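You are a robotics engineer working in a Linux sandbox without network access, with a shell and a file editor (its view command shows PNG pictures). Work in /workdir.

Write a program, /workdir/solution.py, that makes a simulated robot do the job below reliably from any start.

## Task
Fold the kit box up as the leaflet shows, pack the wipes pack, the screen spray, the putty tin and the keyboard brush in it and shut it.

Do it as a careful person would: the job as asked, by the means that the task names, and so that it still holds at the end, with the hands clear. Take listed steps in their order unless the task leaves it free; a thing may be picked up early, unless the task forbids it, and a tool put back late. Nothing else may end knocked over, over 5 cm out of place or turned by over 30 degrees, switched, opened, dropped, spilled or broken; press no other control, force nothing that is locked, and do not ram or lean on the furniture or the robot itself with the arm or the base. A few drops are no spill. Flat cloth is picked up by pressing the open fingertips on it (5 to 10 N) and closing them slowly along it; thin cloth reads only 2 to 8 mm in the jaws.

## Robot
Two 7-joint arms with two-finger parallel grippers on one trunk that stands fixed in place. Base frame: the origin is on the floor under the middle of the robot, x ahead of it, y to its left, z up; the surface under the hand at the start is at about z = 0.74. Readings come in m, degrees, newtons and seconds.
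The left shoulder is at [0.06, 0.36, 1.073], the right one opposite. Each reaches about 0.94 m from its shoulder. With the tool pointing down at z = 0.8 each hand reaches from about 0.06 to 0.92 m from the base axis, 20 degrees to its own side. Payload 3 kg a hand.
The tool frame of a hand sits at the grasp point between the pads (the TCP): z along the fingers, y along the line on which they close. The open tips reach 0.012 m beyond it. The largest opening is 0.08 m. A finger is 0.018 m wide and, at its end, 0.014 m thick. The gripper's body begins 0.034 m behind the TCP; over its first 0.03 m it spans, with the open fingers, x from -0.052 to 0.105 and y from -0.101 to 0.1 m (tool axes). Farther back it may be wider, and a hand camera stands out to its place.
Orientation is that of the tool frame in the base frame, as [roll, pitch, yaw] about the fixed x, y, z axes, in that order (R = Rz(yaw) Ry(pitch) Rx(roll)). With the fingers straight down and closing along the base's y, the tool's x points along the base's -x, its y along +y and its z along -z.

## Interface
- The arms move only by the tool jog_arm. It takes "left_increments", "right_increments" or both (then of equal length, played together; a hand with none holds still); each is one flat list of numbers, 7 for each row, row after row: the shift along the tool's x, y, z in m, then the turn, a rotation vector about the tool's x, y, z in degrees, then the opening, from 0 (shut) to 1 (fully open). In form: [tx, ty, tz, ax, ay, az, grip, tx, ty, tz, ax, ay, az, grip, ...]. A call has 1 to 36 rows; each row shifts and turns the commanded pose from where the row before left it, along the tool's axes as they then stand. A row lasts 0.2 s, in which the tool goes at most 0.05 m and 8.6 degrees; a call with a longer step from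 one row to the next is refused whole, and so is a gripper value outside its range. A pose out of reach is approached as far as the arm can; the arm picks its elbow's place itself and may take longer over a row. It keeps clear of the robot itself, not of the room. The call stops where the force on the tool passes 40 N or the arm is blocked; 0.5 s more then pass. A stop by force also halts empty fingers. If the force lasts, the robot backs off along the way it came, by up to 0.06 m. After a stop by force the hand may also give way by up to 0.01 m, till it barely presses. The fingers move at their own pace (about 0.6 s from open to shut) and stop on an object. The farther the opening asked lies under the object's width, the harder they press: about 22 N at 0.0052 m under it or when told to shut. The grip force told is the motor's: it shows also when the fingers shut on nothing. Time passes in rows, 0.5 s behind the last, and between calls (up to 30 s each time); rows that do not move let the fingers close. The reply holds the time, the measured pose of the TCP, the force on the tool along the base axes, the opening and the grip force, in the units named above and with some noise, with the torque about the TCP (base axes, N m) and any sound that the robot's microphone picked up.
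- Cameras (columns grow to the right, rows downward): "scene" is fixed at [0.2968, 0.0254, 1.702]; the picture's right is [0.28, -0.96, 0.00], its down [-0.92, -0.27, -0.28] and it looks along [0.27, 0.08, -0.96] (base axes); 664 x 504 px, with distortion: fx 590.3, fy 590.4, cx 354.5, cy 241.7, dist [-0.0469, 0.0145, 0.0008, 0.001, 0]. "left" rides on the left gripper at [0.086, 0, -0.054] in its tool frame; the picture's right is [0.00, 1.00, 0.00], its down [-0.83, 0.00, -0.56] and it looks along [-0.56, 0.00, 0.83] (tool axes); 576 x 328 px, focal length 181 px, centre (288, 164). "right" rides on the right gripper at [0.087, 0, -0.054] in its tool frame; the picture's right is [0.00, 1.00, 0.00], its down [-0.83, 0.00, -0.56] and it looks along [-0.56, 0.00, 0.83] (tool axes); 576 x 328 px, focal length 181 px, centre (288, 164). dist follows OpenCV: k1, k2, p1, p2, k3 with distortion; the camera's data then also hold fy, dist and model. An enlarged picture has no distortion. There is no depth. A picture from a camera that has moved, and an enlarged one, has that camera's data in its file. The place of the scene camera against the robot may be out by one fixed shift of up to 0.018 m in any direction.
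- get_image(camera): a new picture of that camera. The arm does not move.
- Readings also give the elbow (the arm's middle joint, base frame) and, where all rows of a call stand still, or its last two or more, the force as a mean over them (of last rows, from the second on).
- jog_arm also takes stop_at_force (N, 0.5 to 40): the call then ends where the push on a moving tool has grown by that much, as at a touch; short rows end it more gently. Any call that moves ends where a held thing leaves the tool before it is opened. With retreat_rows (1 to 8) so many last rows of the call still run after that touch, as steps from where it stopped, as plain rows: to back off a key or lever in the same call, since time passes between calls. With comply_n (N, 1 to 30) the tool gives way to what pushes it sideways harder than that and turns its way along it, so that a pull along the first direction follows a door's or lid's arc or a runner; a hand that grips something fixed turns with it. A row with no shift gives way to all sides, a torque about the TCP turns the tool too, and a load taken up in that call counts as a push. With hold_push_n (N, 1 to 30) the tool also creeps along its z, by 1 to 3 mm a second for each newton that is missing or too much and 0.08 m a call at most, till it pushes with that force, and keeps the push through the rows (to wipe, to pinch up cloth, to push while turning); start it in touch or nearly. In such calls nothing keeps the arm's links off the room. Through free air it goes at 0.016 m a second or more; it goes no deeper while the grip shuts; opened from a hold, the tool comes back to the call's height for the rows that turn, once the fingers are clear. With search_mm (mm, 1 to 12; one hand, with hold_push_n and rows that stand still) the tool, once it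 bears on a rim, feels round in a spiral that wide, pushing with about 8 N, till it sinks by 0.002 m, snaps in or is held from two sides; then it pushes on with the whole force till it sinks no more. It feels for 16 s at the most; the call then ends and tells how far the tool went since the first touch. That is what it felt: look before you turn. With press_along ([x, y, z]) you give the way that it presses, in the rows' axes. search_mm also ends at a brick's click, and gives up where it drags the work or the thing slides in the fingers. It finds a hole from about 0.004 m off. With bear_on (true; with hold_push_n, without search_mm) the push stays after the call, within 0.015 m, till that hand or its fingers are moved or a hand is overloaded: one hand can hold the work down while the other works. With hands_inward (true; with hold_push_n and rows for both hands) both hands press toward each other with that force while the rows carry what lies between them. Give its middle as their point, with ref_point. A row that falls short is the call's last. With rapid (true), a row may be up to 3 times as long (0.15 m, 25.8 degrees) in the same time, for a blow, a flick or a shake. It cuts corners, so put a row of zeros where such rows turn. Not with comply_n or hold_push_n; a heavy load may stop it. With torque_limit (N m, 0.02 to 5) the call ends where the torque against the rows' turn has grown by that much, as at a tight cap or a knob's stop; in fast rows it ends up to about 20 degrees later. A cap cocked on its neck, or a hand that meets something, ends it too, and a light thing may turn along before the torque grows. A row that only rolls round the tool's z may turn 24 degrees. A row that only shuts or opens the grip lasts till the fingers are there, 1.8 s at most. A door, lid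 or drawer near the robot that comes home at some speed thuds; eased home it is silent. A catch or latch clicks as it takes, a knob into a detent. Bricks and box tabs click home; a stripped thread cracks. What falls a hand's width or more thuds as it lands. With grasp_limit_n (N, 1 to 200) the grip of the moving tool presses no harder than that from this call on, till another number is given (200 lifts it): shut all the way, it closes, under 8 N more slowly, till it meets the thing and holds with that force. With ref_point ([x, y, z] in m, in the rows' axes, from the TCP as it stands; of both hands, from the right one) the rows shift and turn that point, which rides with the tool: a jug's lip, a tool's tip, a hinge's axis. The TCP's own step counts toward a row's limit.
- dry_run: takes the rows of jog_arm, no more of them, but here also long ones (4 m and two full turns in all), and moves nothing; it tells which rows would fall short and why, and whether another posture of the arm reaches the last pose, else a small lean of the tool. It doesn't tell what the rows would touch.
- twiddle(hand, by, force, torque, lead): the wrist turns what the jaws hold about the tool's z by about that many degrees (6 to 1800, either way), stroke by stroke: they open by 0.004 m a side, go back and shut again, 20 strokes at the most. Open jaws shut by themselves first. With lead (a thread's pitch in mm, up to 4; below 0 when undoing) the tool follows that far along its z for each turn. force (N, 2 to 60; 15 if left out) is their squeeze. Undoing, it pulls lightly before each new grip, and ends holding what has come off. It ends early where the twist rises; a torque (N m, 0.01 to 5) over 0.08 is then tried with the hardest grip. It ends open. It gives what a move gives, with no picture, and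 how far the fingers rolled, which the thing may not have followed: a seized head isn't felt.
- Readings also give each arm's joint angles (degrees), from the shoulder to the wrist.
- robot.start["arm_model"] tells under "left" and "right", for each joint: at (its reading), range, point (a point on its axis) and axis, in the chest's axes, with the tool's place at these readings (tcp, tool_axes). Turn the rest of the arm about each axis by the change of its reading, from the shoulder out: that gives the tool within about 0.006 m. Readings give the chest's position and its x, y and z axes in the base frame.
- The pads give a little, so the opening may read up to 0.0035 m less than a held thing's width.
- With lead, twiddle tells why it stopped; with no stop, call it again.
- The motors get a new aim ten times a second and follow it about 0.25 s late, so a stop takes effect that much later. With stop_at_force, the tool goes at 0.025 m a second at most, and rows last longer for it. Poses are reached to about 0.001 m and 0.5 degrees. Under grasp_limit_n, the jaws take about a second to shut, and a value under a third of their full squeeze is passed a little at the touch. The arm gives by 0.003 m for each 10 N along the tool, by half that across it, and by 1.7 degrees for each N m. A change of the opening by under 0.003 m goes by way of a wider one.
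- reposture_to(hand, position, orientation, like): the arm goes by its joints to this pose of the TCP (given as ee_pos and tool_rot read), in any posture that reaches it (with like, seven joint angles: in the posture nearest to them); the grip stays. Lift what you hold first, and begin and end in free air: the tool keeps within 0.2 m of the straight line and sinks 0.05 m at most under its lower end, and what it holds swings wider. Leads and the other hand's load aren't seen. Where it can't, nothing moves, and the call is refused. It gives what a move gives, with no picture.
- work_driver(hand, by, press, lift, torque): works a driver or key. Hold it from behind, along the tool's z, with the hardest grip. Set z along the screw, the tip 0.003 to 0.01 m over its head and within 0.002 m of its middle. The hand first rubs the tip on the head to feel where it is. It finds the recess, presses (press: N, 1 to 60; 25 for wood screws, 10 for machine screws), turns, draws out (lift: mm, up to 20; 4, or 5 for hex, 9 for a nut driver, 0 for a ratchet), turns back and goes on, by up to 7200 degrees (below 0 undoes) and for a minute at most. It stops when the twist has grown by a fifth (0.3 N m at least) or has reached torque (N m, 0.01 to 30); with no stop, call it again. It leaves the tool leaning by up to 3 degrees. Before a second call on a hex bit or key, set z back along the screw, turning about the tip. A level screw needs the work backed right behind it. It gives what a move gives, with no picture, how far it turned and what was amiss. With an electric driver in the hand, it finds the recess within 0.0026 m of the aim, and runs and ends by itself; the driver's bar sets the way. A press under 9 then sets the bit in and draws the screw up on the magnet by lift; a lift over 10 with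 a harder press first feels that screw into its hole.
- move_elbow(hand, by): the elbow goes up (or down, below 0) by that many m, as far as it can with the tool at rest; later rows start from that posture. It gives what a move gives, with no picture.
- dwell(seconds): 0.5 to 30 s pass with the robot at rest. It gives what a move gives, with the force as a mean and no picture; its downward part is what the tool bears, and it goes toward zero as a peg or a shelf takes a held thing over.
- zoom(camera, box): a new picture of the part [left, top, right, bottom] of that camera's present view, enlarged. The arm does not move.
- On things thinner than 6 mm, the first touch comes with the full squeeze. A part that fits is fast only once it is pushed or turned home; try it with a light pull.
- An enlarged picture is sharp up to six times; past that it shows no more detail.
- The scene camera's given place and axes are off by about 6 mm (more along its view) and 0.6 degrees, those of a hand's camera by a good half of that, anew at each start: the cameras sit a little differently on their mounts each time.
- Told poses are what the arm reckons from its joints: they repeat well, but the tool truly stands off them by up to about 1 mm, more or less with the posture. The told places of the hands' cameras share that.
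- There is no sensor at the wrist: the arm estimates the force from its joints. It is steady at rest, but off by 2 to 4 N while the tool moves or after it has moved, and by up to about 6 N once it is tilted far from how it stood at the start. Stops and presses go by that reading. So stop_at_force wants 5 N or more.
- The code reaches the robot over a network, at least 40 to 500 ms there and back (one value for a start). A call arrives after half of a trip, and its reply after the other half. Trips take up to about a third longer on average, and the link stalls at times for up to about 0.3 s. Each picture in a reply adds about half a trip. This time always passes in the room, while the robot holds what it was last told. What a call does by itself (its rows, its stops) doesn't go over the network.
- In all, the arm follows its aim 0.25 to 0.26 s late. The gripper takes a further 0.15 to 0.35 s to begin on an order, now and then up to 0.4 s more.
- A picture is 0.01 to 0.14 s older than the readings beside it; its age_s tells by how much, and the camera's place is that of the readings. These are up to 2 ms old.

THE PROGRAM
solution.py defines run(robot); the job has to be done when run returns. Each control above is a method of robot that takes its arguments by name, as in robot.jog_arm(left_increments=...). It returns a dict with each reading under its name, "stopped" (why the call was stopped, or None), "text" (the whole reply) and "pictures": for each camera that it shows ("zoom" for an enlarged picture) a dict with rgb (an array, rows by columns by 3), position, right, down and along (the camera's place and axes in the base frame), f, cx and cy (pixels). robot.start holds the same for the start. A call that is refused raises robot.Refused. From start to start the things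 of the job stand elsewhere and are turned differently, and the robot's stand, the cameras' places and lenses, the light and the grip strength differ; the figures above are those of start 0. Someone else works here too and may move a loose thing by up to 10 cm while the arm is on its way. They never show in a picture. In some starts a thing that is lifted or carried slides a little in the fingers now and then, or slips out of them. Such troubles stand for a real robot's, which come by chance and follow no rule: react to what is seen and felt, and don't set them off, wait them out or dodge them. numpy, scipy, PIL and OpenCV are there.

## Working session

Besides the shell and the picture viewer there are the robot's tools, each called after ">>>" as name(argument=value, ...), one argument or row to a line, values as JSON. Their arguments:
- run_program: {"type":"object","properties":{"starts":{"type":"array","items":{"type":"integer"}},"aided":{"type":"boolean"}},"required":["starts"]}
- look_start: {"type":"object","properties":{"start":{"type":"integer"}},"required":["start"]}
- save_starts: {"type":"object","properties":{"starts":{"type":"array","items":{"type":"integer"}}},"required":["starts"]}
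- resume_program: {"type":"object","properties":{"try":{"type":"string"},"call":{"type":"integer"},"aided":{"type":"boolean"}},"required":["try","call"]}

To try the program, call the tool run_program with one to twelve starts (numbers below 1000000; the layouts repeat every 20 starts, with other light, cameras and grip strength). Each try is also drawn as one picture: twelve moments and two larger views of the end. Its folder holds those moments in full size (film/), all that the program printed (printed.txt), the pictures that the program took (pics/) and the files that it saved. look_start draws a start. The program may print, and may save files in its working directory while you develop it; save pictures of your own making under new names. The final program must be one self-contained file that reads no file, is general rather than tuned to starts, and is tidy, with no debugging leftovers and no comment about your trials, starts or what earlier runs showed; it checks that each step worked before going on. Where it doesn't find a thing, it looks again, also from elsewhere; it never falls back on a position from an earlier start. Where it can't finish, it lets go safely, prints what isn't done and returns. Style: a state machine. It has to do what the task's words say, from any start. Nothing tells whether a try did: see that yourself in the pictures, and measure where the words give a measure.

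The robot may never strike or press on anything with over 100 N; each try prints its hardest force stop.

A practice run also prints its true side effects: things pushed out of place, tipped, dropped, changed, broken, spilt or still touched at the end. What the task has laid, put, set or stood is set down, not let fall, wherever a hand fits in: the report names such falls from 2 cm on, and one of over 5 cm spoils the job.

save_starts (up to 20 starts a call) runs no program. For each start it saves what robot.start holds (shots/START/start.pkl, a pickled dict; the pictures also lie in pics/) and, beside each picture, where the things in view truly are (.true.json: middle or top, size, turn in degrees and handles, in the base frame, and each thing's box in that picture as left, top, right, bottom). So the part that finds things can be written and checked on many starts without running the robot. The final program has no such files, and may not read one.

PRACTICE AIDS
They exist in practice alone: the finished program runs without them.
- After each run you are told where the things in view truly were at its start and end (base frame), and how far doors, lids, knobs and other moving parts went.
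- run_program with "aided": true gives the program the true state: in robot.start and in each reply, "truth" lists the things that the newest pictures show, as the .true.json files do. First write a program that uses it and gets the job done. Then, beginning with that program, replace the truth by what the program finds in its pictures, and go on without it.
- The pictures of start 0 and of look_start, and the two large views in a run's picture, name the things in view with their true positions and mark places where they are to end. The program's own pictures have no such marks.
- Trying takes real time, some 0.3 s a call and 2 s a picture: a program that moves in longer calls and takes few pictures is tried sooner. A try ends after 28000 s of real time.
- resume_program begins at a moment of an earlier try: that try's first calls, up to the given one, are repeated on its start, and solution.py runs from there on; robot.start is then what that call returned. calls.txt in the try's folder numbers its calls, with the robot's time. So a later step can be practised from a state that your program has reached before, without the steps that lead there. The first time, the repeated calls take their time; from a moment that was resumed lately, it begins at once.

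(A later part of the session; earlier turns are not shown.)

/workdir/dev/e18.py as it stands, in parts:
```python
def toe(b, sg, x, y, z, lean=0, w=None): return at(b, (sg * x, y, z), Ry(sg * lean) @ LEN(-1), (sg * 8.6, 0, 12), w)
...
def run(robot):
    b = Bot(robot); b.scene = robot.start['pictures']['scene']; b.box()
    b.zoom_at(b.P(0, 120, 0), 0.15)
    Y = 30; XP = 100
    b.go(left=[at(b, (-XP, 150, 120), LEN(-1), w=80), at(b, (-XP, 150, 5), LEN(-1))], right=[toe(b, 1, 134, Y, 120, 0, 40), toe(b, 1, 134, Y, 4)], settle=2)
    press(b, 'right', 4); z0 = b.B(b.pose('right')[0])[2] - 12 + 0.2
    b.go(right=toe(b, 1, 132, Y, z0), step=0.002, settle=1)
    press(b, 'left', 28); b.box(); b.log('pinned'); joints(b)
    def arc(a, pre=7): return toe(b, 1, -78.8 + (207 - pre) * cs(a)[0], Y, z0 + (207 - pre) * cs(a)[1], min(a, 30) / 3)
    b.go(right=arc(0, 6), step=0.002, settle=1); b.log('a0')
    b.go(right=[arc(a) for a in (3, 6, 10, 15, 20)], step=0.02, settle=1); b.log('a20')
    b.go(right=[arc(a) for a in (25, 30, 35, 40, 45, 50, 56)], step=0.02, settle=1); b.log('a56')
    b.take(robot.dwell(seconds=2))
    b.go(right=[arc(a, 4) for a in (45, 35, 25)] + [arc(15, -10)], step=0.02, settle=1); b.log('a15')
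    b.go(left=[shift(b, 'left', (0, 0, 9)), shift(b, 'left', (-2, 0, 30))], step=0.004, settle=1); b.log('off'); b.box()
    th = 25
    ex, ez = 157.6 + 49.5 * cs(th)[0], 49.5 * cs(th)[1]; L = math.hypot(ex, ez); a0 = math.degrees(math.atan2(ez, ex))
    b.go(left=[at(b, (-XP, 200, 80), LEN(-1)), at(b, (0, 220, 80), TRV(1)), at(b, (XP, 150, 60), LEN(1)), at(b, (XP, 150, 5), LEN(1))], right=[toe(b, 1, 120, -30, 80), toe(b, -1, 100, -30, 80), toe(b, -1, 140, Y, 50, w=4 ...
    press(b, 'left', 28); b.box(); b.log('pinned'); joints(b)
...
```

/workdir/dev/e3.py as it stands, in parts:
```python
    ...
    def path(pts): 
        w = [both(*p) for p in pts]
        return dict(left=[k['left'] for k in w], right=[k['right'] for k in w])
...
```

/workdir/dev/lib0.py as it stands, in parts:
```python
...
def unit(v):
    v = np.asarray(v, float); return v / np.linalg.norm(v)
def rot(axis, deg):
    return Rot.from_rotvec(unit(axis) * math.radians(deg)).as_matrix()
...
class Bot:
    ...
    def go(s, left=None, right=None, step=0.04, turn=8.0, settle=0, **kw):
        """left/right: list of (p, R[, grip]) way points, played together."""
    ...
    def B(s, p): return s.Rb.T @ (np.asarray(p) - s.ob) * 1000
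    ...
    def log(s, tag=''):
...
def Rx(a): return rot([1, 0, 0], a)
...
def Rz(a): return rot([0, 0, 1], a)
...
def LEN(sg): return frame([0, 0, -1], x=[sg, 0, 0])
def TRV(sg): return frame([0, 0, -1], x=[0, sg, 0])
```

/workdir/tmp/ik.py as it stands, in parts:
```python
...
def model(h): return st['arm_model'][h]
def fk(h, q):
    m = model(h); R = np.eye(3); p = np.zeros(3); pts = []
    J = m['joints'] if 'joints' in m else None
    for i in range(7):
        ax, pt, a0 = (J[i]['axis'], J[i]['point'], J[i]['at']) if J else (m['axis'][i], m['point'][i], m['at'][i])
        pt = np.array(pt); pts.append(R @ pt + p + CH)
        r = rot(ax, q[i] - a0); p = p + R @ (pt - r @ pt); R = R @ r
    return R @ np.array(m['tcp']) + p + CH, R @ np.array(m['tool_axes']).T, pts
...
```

>>> run_program(
  starts=[1],
  aided=true,
)

```text
start 1: the program ran to its end; ended at 52 s after 23 calls; force stops 0; side effects: kit box right dust is still touched; kit box right back ear is still touched; picture: runs/034_start1/film.png
truly, at the start (base frame, m): kit box middle [0.563, 0.041, 0.741], turned -6.0 degrees; wipes pack middle [0.794, 0.116, 0.75], turned 81.0 degrees; kit box inside top [0.563, 0.043, 0.743], turned -6.0 degrees; screen spray middle [0.781, 0.29, 0.75], turned 24.0 degrees; putty tin middle [0.743, -0.104, 0.75], turned -140.0 degrees; keyboard brush middle [0.803, -0.006, 0.749], turned -148.0 degrees; kit box inner wall middle [0.546, -0.122, 0.741], turned to 0.0 degrees (shut 90.0, open 0.0); kit box wall top middle [0.549, -0.095, 0.741], turned to -0.0 degrees (shut 90.0, open 0.0); kit box front wall middle [0.552, -0.067, 0.741], turned to -0.0 degrees (shut 90.0, open 0.0); kit box left front ear middle [0.449, -0.057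, 0.741], turned to -0.0 degrees (shut 90.0, open 0.0); kit box lid middle [0.586, 0.252, 0.741], turned to 0.0 degrees (shut 90.0, open 0.0); kit box lid flap middle [0.596, 0.351, 0.741], turned to 0.0 degrees (shut 90.0, open 0.0); kit box right front ear middle [0.655, -0.079, 0.741], turned to -0.0 degrees (shut 90.0, open 0.0); kit box right lid wing middle [0.679, 0.246, 0.741], turned to 0.0 degrees (shut 90.0, open 0.0); kit box left lid wing middle [0.493, 0.265, 0.741], turned to 0.0 degrees (shut 90.0, open 0.0); kit box back wall middle [0.575, 0.149, 0.741], turned to -0.0 degrees (shut 90.0, open 0.0)
truly, at the end (base frame, m): kit box middle [0.564, 0.04, 0.742], turned -7.0 degrees; wipes pack middle [0.794, 0.116, 0.75], turned 81.0 degrees; kit box inside top [0.564, 0.042, 0.743], turned -7.0 degrees; screen spray middle [0.781, 0.29, 0.75], turned 24.0 degrees; putty tin middle [0.743, -0.104, 0.75], turned -140.0 degrees; keyboard brush middle [0.803, -0.006, 0.749], turned -148.0 degrees; kit box right back ear middle [0.679, 0.135, 0.741], turned to -0.0 degrees (shut 90.0, open 0.0); kit box right lid wing middle [0.682, 0.243, 0.741], turned to -0.1 degrees (shut 90.0, open 0.0); kit box back wall middle [0.576, 0.148, 0.741], turned to 0.0 degrees (shut 90.0, open 0.0); kit box left side middle [0.461, 0.052, 0.742], turned to 0.3 degrees (shut 90.0, open 0.0); kit box lid middle [0.588, 0.251, 0.741], turned to 0.0 degrees (shut 90.0, open 0.0); kit box left back ear middle [0.474, 0.159, 0.742], turned to 0.0 degrees (shut 90.0, open 0.0); kit box right side middle [0.667, 0.028, 0.741], turned to -0.0 degrees (shut 90.0, open 0.0); kit box left front ear middle [0.448, -0.057, 0.742], turned to -0.0 degrees (shut 90.0, open 0.0); kit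 box lid flap middle [0.6, 0.349, 0.742], turned to -0.0 degrees (shut 90.0, open 0.0); kit box front wall middle [0.551, -0.068, 0.742], turned to -0.0 degrees (shut 90.0, open 0.0)
truly, parts that move: kit box inner wall turns from 90 (shut) to 0 (open) degrees: 0 at the start, 0 to 0 on the way, 0 at the end; kit box wall top turns from 90 (shut) to 0 (open) degrees: -0 at the start, -0 to -0 on the way, -0 at the end; kit box front wall turns from 90 (shut) to 0 (open) degrees: -0 at the start, -0.3 to -0 on the way, -0 at the end; kit box left front ear turns from 90 (shut) to 0 (open) degrees: -0 at the start, -0 to -0 on the way, -0 at the end; kit box lid turns from 90 (shut) to 0 (open) degrees: 0 at the start, 0 to 0 on the way, 0 at the end; kit box lid flap turns from 90 (shut) to 0 (open) degrees: 0 at the start, 0 to 0 on the way, -0 at the end; kit box right front ear turns from 90 (shut) to 0 (open) degrees: -0 at the start, -0.4 to -0 on the way, -0.3 at the end; kit box right lid wing turns from 90 (shut) to 0 (open) degrees: 0 at the start, -0.1 to 0 on the way, -0.1 at the end
pinned t=15 | L [-100.   149.6   14.8] F[-8.2  0.9 27.7] w80 | R [139.7  30.   12.5] F[0.4 0.2 0.4] w40 |  box[0. 0. 2.] yaw-6 tilt0
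   J [15.1, 25.3, 4.0, 144.1, -9.2, 10.6, 21.9] [29.4, 66.8, 5.6, 60.1, -6.5, 53.3, 41.3]
a0 t=17 | L [-99.9 149.4  14.8] F[-8.5  1.9 28.5] w80 | R [135.8  27.3  14. ] F[11.5 -1.   0.5] w40 |  box[-0.9 -1.1  2. ] yaw-7 tilt0
a20 t=20 | L [-99.9 149.2  14.8] F[-9.3  2.1 28.2] w80 | R [118.6  29.6  80. ] F[ 0.2 -1.5  0.7] w40 | rs=-1 box[-0.9 -1.1  2. ] yaw-7 tilt0
a56 t=22 | L [-99.8 149.2  14.8] F[-8.8  1.5 27.2] w80 | R [ 43.2  29.4 177.1] F[-0.3 -0.1  1. ] w40 | rs=-1 box[-0.9 -1.1  2. ] yaw-7 tilt0
a15 t=28 | L [-99.6 149.1  14.8] F[-8.2  1.6 27.2] w80 | R [140.5  29.4  67.5] F[ 0.6 -0.5  0.1] w40 | rs=-1 box[-0.9 -1.1  2. ] yaw-7 tilt0
off t=31 | L [-101.8  149.7   34.7] F[-0.2 -1.6 -1.1] w80 | R [140.8  29.6  67.1] F[ 0.7 -0.8  0.6] w40 | rs=-1 box[ 0.1 -1.   2. ] yaw-7 tilt0
pinned t=44 | L [101.  149.7  14.8] F[-10.3   2.7  27.8] w80 | R [-144.2   29.1   16.3] F[0.8 0.2 2. ] w40 |  box[0. 0. 2.] yaw-7 tilt0
   J [-11.8, 51.2, 30.2, 99.7, -38.0, 39.5, -147.9] [43.6, 36.8, 6.4, 118.8, -9.2, 25.0, 64.3]
push t=47 | L [101.1 149.6  14.8] F[-9.6  3.2 29.1] w80 | R [-127.9   29.3   19.9] F[ 0.8 -0.7  0.3] w40 |  box[0. 0. 2.] yaw-7 tilt0
a20 t=50 | L [101.1 149.6  14.8] F[-9.6  3.5 29.5] w80 | R [-108.2   29.8   85.5] F[ 0.4 -0.9 -0.1] w40 |  box[0. 0. 2.] yaw-7 tilt0
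   ! ['right hand out of reach, approached as far as the arm can: row 2 (row 2: the arm would meet the other arm; short by 0.005 m and 0.0 degrees)']
   J [-11.8, 51.2, 30.1, 99.7, -38.0, 39.4, -147.8] [38.6, 28.5, 8.1, 114.6, -6.4, 37.4, 57.9]
SHORT t=52 | L [101.1 149.6  14.8] F[-9.7  3.7 29.1] w80 | R [-90.9  29.9 108.8] F[-0.9 -0.2  0.3] w40 |  box[0. 0. 2.] yaw-7 tilt0
```

```bash
cd /workdir; cat > tmp/t2.py <<'EOF'
import sys; sys.path.insert(0, 'tmp')
from ik import *
np.set_printoptions(precision=0)
def axes(h, q):
    m = model(h); R = np.eye(3); out = []
    for i in range(7):
        out.append(R @ unit(m['axis'][i])); R = R @ rot(m['axis'][i], q[i] - m['at'][i])
    return out
def segs(h, q, side=-1):
    p, R, P = fk(h, q); A = axes(h, q); W = P[4]; f = A[4]; s = A[5] * side; x, y, z = R.T
    return dict(fore=(W + f * 0.36, W + f * 0.24, 0.06), strut=(W + f * 0.2 + s * 0.075, W + s * 0.09, 0.035), j6=(W - s * 0.02, W + s * 0.08, 0.05),
                wrist=(W, p - z * 0.207, 0.048), flange=(p - z * 0.24, p - z * 0.11, 0.046),
                bar=(p - z * 0.064 + y * 0.072, p - z * 0.064 - y * 0.072, 0.033), cam=(p - z * 0.06 - x * 0.025, p - z * 0.06 + x * 0.078, 0.03))
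def sd(a, b):
    t = np.linspace(0, 1, 15)[:, None]; A = a[0] + t * (a[1] - a[0]); B = b[0] + t * (b[1] - b[0])
    return np.linalg.norm(A[:, None] - B[None], axis=2).min() - a[2] - b[2]
def near(ql, qr, n=3, sl=-1, sr=-1):
    L, R = segs('left', ql, sl), segs('right', qr, sr)
    return sorted((round(sd(L[a], R[b]) * 1000), a, b) for a in L for b in R)[:n]
if __name__ == '__main__':
    print(model('right')['axis'][5], model('left')['axis'][5])
    for ql, qr in (([-21.8,77.3,68.3,82.2,-73.8,71,-130.6], [40.9,46.1,11,100.2,-13.8,35.5,65.9]), ([-37.9,76.8,65.7,98.4,-79.5,64.5,-131.1], [35.3,30.4,12.9,110.9,-10.3,39.7,60.4]), ([48.8, 44.5, -39.1, 89.1, 31.7, 57.8, 118.8], [32.4, 16.1, 15.6, 125.5, -7.1, 39.1, 59.0]),
        ([-11.8, 51.2, 30.1, 99.7, -38.0, 39.4, -147.8], [38.6, 28.5, 8.1, 114.6, -6.4, 37.4, 57.9]), ([61.1, 31.7, -28.1, 137.0, -38.0, -4.8, 71.2], [9.6, 61.7, 33.3, 73.4, -17.4, 68.9, -133.4])):
        for s in (-1, 1): print(s, near(ql, qr, 3, s, s))
EOF
python3 tmp/t2.py
```

```text
[-0.4202, 0.9075, 0.0003] [0.1936, 0.9811, 0.0001]
-1 [(3, 'strut', 'flange'), (21, 'strut', 'wrist'), (26, 'j6', 'j6')]
1 [(78, 'j6', 'flange'), (81, 'j6', 'wrist'), (95, 'wrist', 'flange')]
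-1 [(-5, 'j6', 'fore'), (5, 'j6', 'bar'), (5, 'strut', 'fore')]
1 [(8, 'cam', 'fore'), (27, 'bar', 'fore'), (30, 'flange', 'fore')]
-1 [(2, 'strut', 'flange'), (27, 'fore', 'flange'), (27, 'strut', 'wrist')]
1 [(27, 'fore', 'flange'), (51, 'fore', 'wrist'), (97, 'bar', 'fore')]
-1 [(7, 'j6', 'fore'), (10, 'j6', 'bar'), (17, 'strut', 'fore')]
1 [(18, 'cam', 'fore'), (39, 'bar', 'fore'), (47, 'flange', 'fore')]
-1 [(63, 'cam', 'cam'), (84, 'cam', 'bar'), (85, 'bar', 'cam')]
1 [(63, 'cam', 'cam'), (70, 'j6', 'j6'), (74, 'j6', 'strut')]
```

```bash
cd /workdir; sed -i 's/W = P\[4\]; f = A\[4\];/W = P[4]; f = A[4] * np.sign(A[4] @ (P[3] - W));/' tmp/t2.py; python3 tmp/t2.py | grep "^-1"; cat > tmp/ev.py <<'EOF'
import sys; sys.path.insert(0, 'tmp')
from t2 import *
LAY = {1: (563, 41, -6), 2: (528, 44, 30), 3: (422, -13, 18), 5: (416, -25, -18), 6: (437, 152, -19), 9: (545, -61, 32), 10: (390, -70, 12), 16: (497, 20, 6), 17: (511, -153, 10), 12: (458, -203, 19)}
def world(s, pt, R, tp=(0, 0, 12)):
    x, y, yaw = LAY[s]; Rb = Rz(yaw)
    return np.array([x, y, 740]) / 1000 + Rb @ (np.asarray(pt, float) - R @ np.asarray(tp, float)) / 1000, Rb @ R
def solve(h, p, R):
    yaw = math.degrees(math.atan2(-R[1, 0], -R[0, 0])) * (1 if h == 'left' else -1)
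    if yaw > 100: yaw -= 360
    q0 = np.array([30, 35, 6, 125, -8, 25, max(-190, 40 + yaw)], float)
    if yaw < -130: q0[[0, 2, 4]] = -5, 30, -35
    return ik(h, p, R, q0)
def check(name, L, R_):
    out = []
    for s in LAY:
        ql, el = solve('left', *world(s, *L)); qr, er = solve('right', *world(s, *R_))
        c = near(ql, qr, 1)[0]; out.append(f"{s}:{c[0]}" + (f"{c[1][:2]}{c[2][:2]}" if c[0] < 30 else '') + (f"(L!{el:.0f})" if el > 1 else '') + (f"(R!{er:.0f})" if er > 1 else ''))
    print(name, ' '.join(out))
if __name__ == '__main__':
    for Y in (30, -20, -60):
        check(f'lift2 LEN y{Y}', ((100, 150, 3), LEN(1)), ((-50, Y, 165), LEN(-1)))
        check(f'lift2 TRV y{Y}', ((100, 150, 3), LEN(1)), ((-55, Y, 165), TRV(-1)))
        check(f'lift1 LEN y{Y}', ((-100, 150, 3), LEN(-1)), ((45, Y, 165), LEN(-1)))
    check('over', ((0, 215, 3), TRV(1)), ((55, 68, 32), TRV(-1)))
    check('over', ((0, 215, 3), TRV(1)), ((-55, 68, 32), TRV(-1)))
    check('over', ((0, 215, 3), TRV(1)), ((-150, 68, 10), TRV(-1)))
EOF
python3 tmp/ev.py
```

```text
-1 [(3, 'strut', 'flange'), (21, 'strut', 'wrist'), (26, 'j6', 'j6')]
-1 [(5, 'j6', 'bar'), (11, 'strut', 'bar'), (34, 'j6', 'flange')]
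-1 [(2, 'strut', 'flange'), (27, 'fore', 'flange'), (27, 'strut', 'wrist')]
-1 [(10, 'j6', 'bar'), (18, 'strut', 'bar'), (28, 'j6', 'flange')]
-1 [(63, 'cam', 'cam'), (84, 'cam', 'bar'), (85, 'bar', 'cam')]
lift2 LEN y30 1:-36j6ba 2:46 3:50 5:-30j6ba 6:-43stba 9:64 10:49 16:-3j6ba 17:24j6ba 12:63
lift2 TRV y30 1:6j6ca 2:66 3:66 5:14j6ca 6:-10j6ca 9:66 10:66 16:44 17:66 12:66
lift1 LEN y30 1:60 2:60 3:60 5:60 6:58 9:60 10:60 16:60 17:60 12:60
lift2 LEN y-20 1:4j6ba 2:93 3:96 5:13j6ba 6:-13j6ba 9:99 10:96 16:43 17:70 12:99
lift2 TRV y-20 1:52 2:109 3:109 5:61 6:32 9:109 10:109 16:92 17:109 12:109
lift1 LEN y-20 1:95 2:95 3:95 5:95 6:74 9:95 10:95 16:95 17:95 12:95
lift2 LEN y-60 1:42 2:124 3:124 5:51 6:22j6ba 9:124 10:124 16:82 17:109 12:124
lift2 TRV y-60 1:91 2:146 3:146 5:100 6:70 9:146 10:146 16:131 17:146 12:146
lift1 LEN y-60 1:120 2:120 3:120 5:120 6:97 9:120 10:120 16:120 17:120 12:120
over 1:55 2:55 3:55 5:55 6:43 9:52 10:55 16:55 17:55 12:55
over 1:3j6fl 2:55 3:55 5:7j6fl 6:-39j6fl 9:55 10:55 16:45 17:55 12:55
over 1:1j6wr 2:81 3:81 5:3j6wr 6:-4j6wr 9:81 10:81 16:33 17:75 12:81
```

```bash
cd /workdir; for r in runs/01[1-8]_start1; do if grep -q "swap" $r/printed.txt; then echo == $r; grep -v "^\[" $r/printed.txt | sed 's/| L.*| R/| R/' | cut -c1-130 | head -32; fi; done
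```

```text
== runs/016_start1
ready t=11 | R [-145.1  -24.7   16.3] F[-0.8  0.5  0.5] w40 |  box[0. 0. 1.] yaw-6 tilt0
up t=16 | R [-141.4  -24.9   12.5] F[0.4 0.9 0.5] w40 |  box[0. 0. 1.] yaw-6 tilt0
press t=18 | R [-135.5  -24.9   12.6] F[-6.7 -1.2  2.2] w40 |  box[3.  0.3 1. ] yaw-6 tilt0
press t=19 | R [-135.4  -24.7   12.5] F[-7.7 -2.4  4.4] w39 |  box[3.  0.3 1. ] yaw-6 tilt0
lift t=21 | R [-134.9  -25.9   15.5] F[-9.9 -1.3  3. ] w40 | ls=7 box[4.  0.4 1. ] yaw-6 tilt0
swap t=23 | R [-134.6  -26.1   15.7] F[-9.5 -1.9  4.4] w41 | ls=1 box[4.  0.4 1. ] yaw-6 tilt0
level t=25 | R [-134.6  -24.8   12.3] F[-8.   0.2  4.6] w40 | ls=0 box[4.  0.4 1. ] yaw-6 tilt0
square t=27 | R [-132.2  -24.4   12.3] F[-8.4 -2.   5.2] w40 | ls=0 box[4.  0.4 1. ] yaw-6 tilt0
a10 t=29 | R [-133.3  -24.1   13.6] F[-8.9 -1.5  4.6] w40 | ls=4 box[5.  0.5 1. ] yaw-6 tilt0
a15 t=31 | R [-132.6  -24.3   14.8] F[-8.1 -1.1  4.6] w40 | ls=8 box[6.9 1.7 1. ] yaw-5 tilt0
a22 t=33 | R [-130.9  -24.4   15.2] F[-13.3  -2.6  -0.7] w40 | ls=10 box[7.9 1.8 1. ] yaw-5 tilt0
a35 t=35 | R [-127.3  -24.3   22.2] F[-13.8  -0.7  -0.7] w40 | ls=19 box[9.8 2.  1. ] yaw-4 tilt0
a45 t=37 | R [-121.4  -23.5   27.3] F[-17.9  -3.1   3.7] w39 | ls=28 box[11.7  3.2  1. ] yaw-4 tilt0
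back t=40 | R [-156.3  -24.8   23.9] F[0.6 0.3 0.2] w40 | ls=9 box[9.7 3.  1. ] yaw-4 tilt0
off t=42 | R [-153.9  -25.2  112. ] F[-0.4 -0.3  1.3] w40 | ls=9 box[6.8 2.7 1. ] yaw-4 tilt0
   ! ['stopped in row 13 (left hand): the force on the tool passed its limit at 40 N (the readings are from after the stop); the c
ready t=51 | R [143.6 -25.   15.5] F[-0.8 -0.5  0.3] w40 | ls=9 box[6.9 1.7 1. ] yaw-4 tilt0
up t=55 | R [142.6 -25.3  15.2] F[ 1.6 -1.2  2.2] w40 | ls=9 box[6.9 1.7 1. ] yaw-4 tilt0
press t=57 | R [133.2 -25.   15.1] F[ 1.  -0.8  1. ] w40 | ls=9 box[6.9 1.7 1. ] yaw-4 tilt0
press t=59 | R [128.9 -24.6  15.2] F[ 0.7 -0.7  0.5] w40 | ls=9 box[6.9 1.7 1. ] yaw-4 tilt0
lift t=61 | R [123.3 -24.5  18.6] F[ 1.3 -1.   0.3] w40 | ls=9 box[6.9 1.7 1. ] yaw-4 tilt0
swap t=63 | R [118.3 -25.3  18.4] F[ 0.3 -0.4  2.6] w40 | ls=9 box[6.9 1.7 1. ] yaw-4 tilt0
level t=65 | R [113.1 -25.4  15.4] F[-0.4 -0.4  0.2] w40 | ls=9 box[6.9 1.7 1. ] yaw-4 tilt0
square t=67 | R [107.8 -25.6  15.3] F[5.6 1.9 0.6] w40 | ls=9 box[6.9 1.7 1. ] yaw-4 tilt0
a10 t=70 | R [102.8 -25.2  16.7] F[-0.8 -0.1  0.4] w40 | ls=9 box[6.9 1.7 1. ] yaw-4 tilt0
a15 t=72 | R [ 97.5 -24.9  17.2] F[-1.2  0.9  1.7] w40 | ls=9 box[6.9 1.7 1. ] yaw-4 tilt0
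a22 t=75 | R [ 91.  -26.2  18.5] F[ 7.9  1.1 -2.4] w40 | ls=9 box[6.9 1.7 1. ] yaw-4 tilt0
a35 t=77 | R [ 85.7 -28.1  24. ] F[16.9  2.6 -8.1] w40 | ls=9 box[4.9 1.5 1. ] yaw-4 tilt0
a45 t=79 | R [ 81.  -29.9  27.9] F[ 22.8   2.9 -12.3] w40 | ls=9 box[3.  0.3 1. ] yaw-4 tilt0
back t=84 | R [156.9 -25.3  23.8] F[-0.4 -1.   0.6] w40 | ls=9 box[6.  0.6 1. ] yaw-4 tilt0
off t=87 | R [154.4 -25.5 111.6] F[-1.1  0.1  0.4] w40 | ls=9 box[6.  0.6 1. ] yaw-4 tilt0
```

```bash
cd /workdir; cat > tmp/t3.py <<'EOF'
import sys; sys.path.insert(0, 'tmp')
from ev import *
T = (-8.6, 0, 12)
for yh, lean in ((215, 15), (235, 15), (250, 0)):
    for x, z in ((-55, 32), (-100, 40), (-150, 10)):
        check(f'over y{yh} lean{lean} x{x}', ((0, yh, 3), Rx(-lean) @ TRV(1)), ((x, 68, z), TRV(-1)))
print('L near, R far')
check(' pinL ', ((-100, 26, 3), LEN(-1)), ((45, -60, 165), LEN(-1)))
check(' pinR ', ((-50, 60, 165), LEN(-1)), ((100, -26, 3), LEN(1)))
print('L far, R near')
check(' pinL ', ((100, 26, 3), LEN(1)), ((-50, -60, 165), LEN(-1)))
check(' pinR ', ((45, 60, 165), LEN(-1)), ((-100, -26, 3), LEN(-1)))
print('L pins at y75')
check(' far  ', ((100, 75, 3), LEN(1)), ((-55, -70, 165), TRV(-1)))
check(' near ', ((-100, 75, 3), LEN(-1)), ((55, -70, 165), TRV(-1)))
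for s in (1, 3, 6, 10): print(s, solve('left', *world(s, (0, 215, 3), Rx(-15) @ TRV(1))))
EOF
python3 tmp/t3.py
```

```text
over y215 lean15 x-55 1:2j6wr 2:71 3:21j6wr 5:-2j6wr 6:6j6wr 9:71 10:71 16:-2j6wr 17:71 12:71
over y215 lean15 x-100 1:14j6wr 2:86 3:45 5:20j6wr 6:35 9:86 10:86 16:20j6wr 17:83 12:86
over y215 lean15 x-150 1:43 2:90 3:67 5:55 6:67 9:99 10:99 16:56 17:84 12:99
over y235 lean15 x-55 1:20j6wr 2:89 3:89 5:17j6wr 6:24j6wr 9:89 10:89 16:18j6wr 17:71 12:89
over y235 lean15 x-100 1:32 2:97 3:88 5:37 6:50 9:105 10:105 16:38 17:66 12:105
over y235 lean15 x-150 1:60 2:97 3:90 5:70 6:83 9:116 10:116 16:72 17:71 12:116
over y250 lean0 x-55 1:27j6fl 2:86 3:86 5:29j6fl 6:-12j6fl 9:86 10:86 16:69 17:86 12:86
over y250 lean0 x-100 1:19j6fl 2:100 3:100 5:21j6fl 6:-6j6fl 9:100 10:100 16:59 17:100 12:100
over y250 lean0 x-150 1:28j6wr 2:112 3:112 5:30 6:20j6wr 9:112 10:112 16:60 17:104 12:112
L near, R far
 pinL  1:32 2:32 3:32 5:32 6:32 9:32 10:32 16:32 17:32 12:32
 pinR  1:32 2:-11baj6 3:16baj6 5:69 6:71 9:-17baj6 10:25baj6 16:22baj6 17:2baj6 12:-6baj6
L far, R near
 pinL  1:-48stba 2:21j6ba 3:25j6ba 5:-39j6ba 6:-49stba 9:30 10:24j6ba 16:-21j6ba 17:-2j6ba 12:31
 pinR  1:32 2:32 3:32 5:32 6:32 9:32 10:32 16:32 17:32 12:32
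L pins at y75
 far   1:38 2:87 3:87 5:50 6:23j6ca 9:87 10:87 16:78 17:87 12:87
 near  1:87 2:87 3:87 5:87 6:87 9:87 10:87 16:87 17:87 12:87
1 (array([  -0.,   33.,   10.,  127.,   26.,   22., -112.]), np.float64(0.000418836586352398))
3 (array([  34.,   20.,    3.,  151.,  116.,    8., -150.]), np.float64(0.0025053944353576685))
6 (array([ -11.,   26.,    9.,  140.,   27.,   22., -137.]), np.float64(0.00041933702502812344))
10 (array([  -9.,   31.,   25.,  144., -124.,   -1.,   58.]), np.float64(0.005121757885645626))
```

```bash
cd /workdir; python3 - <<'EOF'
s = open('dev/e18.py').read()
s = s.replace("Y = 30; XP", "Y = 10; XP")
s = s.replace("""    b.go(right=arc(0, 6), step=0.002, settle=1); b.log('a0')
    b.go(right=[arc(a) for a in (3, 6, 10, 15, 20)], step=0.02, settle=1); b.log('a20')""",
"""    b.go(right=[arc(0, 2), toe(b, 1, 128.2 - 5, Y, z0 - 1.5)], step=0.002, settle=1); b.log('a0')
    b.go(right=[arc(3, 6), arc(6)], step=0.02, settle=1); b.log('a6')
    b.go(right=[arc(a) for a in (10, 15, 20)], step=0.02, settle=1); b.log('a20')
    if b.now['kit box']['tilt'] < 8: return""")
open('dev/e18.py', 'w').write(s)
EOF
cat dev/lib0.py dev/e18.py > solution.py
```

```text
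(no output)
```

>>> run_program(
  starts=[11],
  aided=true,
)

```text
start 11: the program ran to its end; ended at 92 s after 38 calls; force stops 0; side effects: kit box lid is still touched; picture: runs/035_start11/film.png
truly, at the start (base frame, m): kit box middle [0.533, -0.03, 0.741], turned 18.0 degrees; wipes pack middle [0.704, 0.112, 0.75], turned 78.0 degrees; kit box inside top [0.532, -0.029, 0.743], turned 18.0 degrees; screen spray middle [0.809, 0.251, 0.75], turned 80.0 degrees; putty tin middle [0.741, -0.087, 0.75], turned 48.0 degrees; keyboard brush middle [0.762, 0.02, 0.749], turned 140.0 degrees; kit box inner wall middle [0.583, -0.187, 0.741], turned to 0.0 degrees (shut 90.0, open 0.0); folded teal t-shirt middle [0.564, -0.429, 0.769], turned -89.0 degrees; kit box wall top middle [0.574, -0.161, 0.741], turned to -0.0 degrees (shut 90.0, open 0.0); folded teal t-shirt middle [0.569, -0.423, 0.75], turned -91.0 degrees; kit box front wall middle [0.566, -0.134, 0.741], turned to -0.0 degrees (shut 90.0, open 0.0); kit box right front ear middle [0.665, -0.104, 0.741], turned to -0.0 degrees (shut 90.0, open 0.0); kit box right lid wing middle [0.557, 0.203, 0.741], turned to 0.0 degrees (shut 90.0, open 0.0); kit box left front ear middle [0.467, -0.166, 0.741], turned to -0.0 degrees (shut 90.0, open 0.0); kit box lid flap middle [0.439, 0.266, 0.741], turned to 0.0 degrees (shut 90.0, open 0.0); kit box lid middle [0.469, 0.172, 0.741], turned to 0.0 degrees (shut 90.0, open 0.0)
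truly, at the end (base frame, m): kit box middle [0.532, -0.033, 0.742], turned 17.0 degrees; wipes pack middle [0.704, 0.112, 0.75], turned 78.0 degrees; kit box inside top [0.532, -0.031, 0.743], turned 17.0 degrees; screen spray middle [0.809, 0.251, 0.75], turned 80.0 degrees; putty tin middle [0.741, -0.087, 0.75], turned 48.0 degrees; keyboard brush middle [0.762, 0.02, 0.749], turned 140.0 degrees; kit box lid middle [0.47, 0.17, 0.741], turned to 0.0 degrees (shut 90.0, open 0.0); kit box right lid wing middle [0.558, 0.201, 0.741], turned to 0.1 degrees (shut 90.0, open 0.0); kit box right back ear middle [0.599, 0.101, 0.742], turned to 0.0 degrees (shut 90.0, open 0.0); kit box left lid wing middle [0.38, 0.146, 0.741], turned to 0.2 degrees (shut 90.0, open 0.0); kit box lid flap middle [0.441, 0.265, 0.741], turned to 0.1 degrees (shut 90.0, open 0.0); kit box right side middle [0.631, -0.002, 0.742], turned to -0.0 degrees (shut 90.0, open 0.0); kit box back wall middle [0.5, 0.071, 0.741], turned to -0.1 degrees (shut 90.0, open 0.0); kit box left back ear middle [0.401, 0.04, 0.742], turned to 0.0 degrees (shut 90.0, open 0.0); kit box right front ear middle [0.663, -0.107, 0.742], turned to -0.0 degrees (shut 90.0, open 0.0); kit box front wall middle [0.564, -0.137, 0.742], turned to 0.1 degrees (shut 90.0, open 0.0)
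truly, parts that move: kit box inner wall turns from 90 (shut) to 0 (open) degrees: 0 at the start, 0 to 0 on the way, 0 at the end; kit box wall top turns from 90 (shut) to 0 (open) degrees: -0 at the start, -0 to -0 on the way, -0 at the end; kit box front wall turns from 90 (shut) to 0 (open) degrees: -0 at the start, -0 to 0.1 on the way, 0.1 at the end; kit box right front ear turns from 90 (shut) to 0 (open) degrees: -0 at the start, -0.2 to -0 on the way, -0 at the end; kit box right lid wing turns from 90 (shut) to 0 (open) degrees: 0 at the start, -0.1 to 0.1 on the way, 0.1 at the end; kit box left front ear turns from 90 (shut) to 0 (open) degrees: -0 at the start, -0.1 to -0 on the way, -0 at the end; kit box lid flap turns from 90 (shut) to 0 (open) degrees: 0 at the start, 0 to 0.1 on the way, 0.1 at the end; kit box lid turns from 90 (shut) to 0 (open) degrees: 0 at the start, 0 to 0.2 on the way, 0 at the end
-0.7 -0.6] w40 | bw=0 lbe=1 llw=15 ls=16 rs=12 box[-6.9 -2.  25. ] yaw17 tilt16
a56 t=21 | L [-100.1  149.1   15.1] F[-5.7  3.8 24. ] w80 | R [ 43.5  10.3 177.4] F[-1.3 -0.  -0.6] w40 | rs=-1 box[-2.8 -2.2  2. ] yaw17 tilt0
a15 t=26 | L [-100.1  149.    15.1] F[-5.8  3.7 23.7] w80 | R [140.3  10.6  68.3] F[-2.1 -1.8  0.2] w40 | rs=-1 box[-2.8 -2.2  2. ] yaw17 tilt0
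off t=29 | L [-101.7  149.9   36. ] F[ 0.3 -0.6  0.2] w80 | R [140.7  10.4  68.3] F[-1.9 -0.   0.8] w40 | rs=-1 box[-1.6 -1.6  2. ] yaw17 tilt0
pinned t=40 | L [100.9 150.   15.2] F[-4.7  5.6 26.4] w80 | R [-143.2    9.5   16.5] F[-1.1  0.8 -0.2] w40 |  box[0. 0. 2.] yaw17 tilt0
   J [-12.1, 42.8, 32.1, 117.9, -43.9, 31.5, -111.2] [31.5, 24.9, 6.9, 144.7, -15.4, 10.8, 35.9]
push t=43 | L [100.8 149.9  15.2] F[-3.8  5.7 26.9] w80 | R [-127.5    9.8   19.7] F[-2.   0.4  0. ] w40 |  box[0. 0. 2.] yaw17 tilt0
a20 t=45 | L [100.9 149.8  15.2] F[-3.7  5.9 27.1] w80 | R [-108.7    9.6   86.5] F[-1.5  1.1 -0.4] w40 |  box[0. 0. 2.] yaw17 tilt0
a52 t=47 | L [100.9 149.8  15.2] F[-3.5  5.4 26.9] w80 | R [-34.2   9.6 165.1] F[-1.1  0.6 -1.2] w40 |  box[0. 0. 2.] yaw17 tilt0
   J [-12.0, 42.8, 32.1, 117.9, -43.9, 31.5, -111.2] [22.7, 13.9, 14.1, 128.0, -5.2, 38.5, 23.4]
a15 t=53 | L [101.  149.8  15.2] F[-3.3  5.3 27. ] w80 | R [-131.6   10.    76. ] F[-1.   0.8  0.5] w40 |  box[0. 0. 2.] yaw17 tilt0
off t=55 | L [101.7 150.4  34. ] F[ 0.3  1.2 -0.8] w80 | R [-130.8    9.9   75.9] F[-0.2  0.7 -0.6] w40 |  box[0. 0. 2.] yaw17 tilt0
held t=63 | L [  0.7 216.4  15.1] F[-4.5  6.4 28.5] w80 | R [-150.1   70.7   92.6] F[-0.3  0.6 -0.6] w0 |  box[0. 0. 2.] yaw17 tilt0
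   J [1.8, 27.1, 16.5, 142.3, -33.0, 13.6, -24.3] [16.9, 15.7, 29.0, 143.2, -18.9, 24.1, -44.7]
90 t=69 | L [  0.8 216.4  15.1] F[-4.2  5.8 28.4] w80 | R [-91.1  67.5  53.3] F[-1.3  0.4 -0.9] w0 |  box[0. 0. 2.] yaw17 tilt0
135 t=71 | L [  0.9 216.4  15.1] F[-4.5  5.9 28.6] w80 | R [-60.6  67.5  44.9] F[-1.5  1.1 -0.4] w0 |  box[0. 0. 2.] yaw17 tilt0
rel t=77 | L [  0.9 216.3  15.1] F[-3.5  5.8 27.9] w80 | R [-126.1   67.4   82.5] F[-1.1  1.5 -1.3] w0 |  box[0. 0. 2.] yaw17 tilt0
90 t=83 | L [  1.1 216.2  15.1] F[-5.   5.4 27.7] w80 | R [90.5 67.5 54.1] F[ 1.4  0.7 -0.2] w0 |  box[0. 0. 2.] yaw17 tilt0
135 t=86 | L [  1.  216.1  15.1] F[-4.9  5.2 27.6] w80 | R [59.6 67.5 44.5] F[0.2 0.4 0.7] w0 |  box[0. 0. 2.] yaw17 tilt0
rel t=92 | L [  1.1 216.1  15.1] F[-4.7  5.  28.1] w80 | R [124.5  67.3  82.9] F[-0.   1.4 -0.9] w0 |  box[0. 0. 2.] yaw17 tilt0
```

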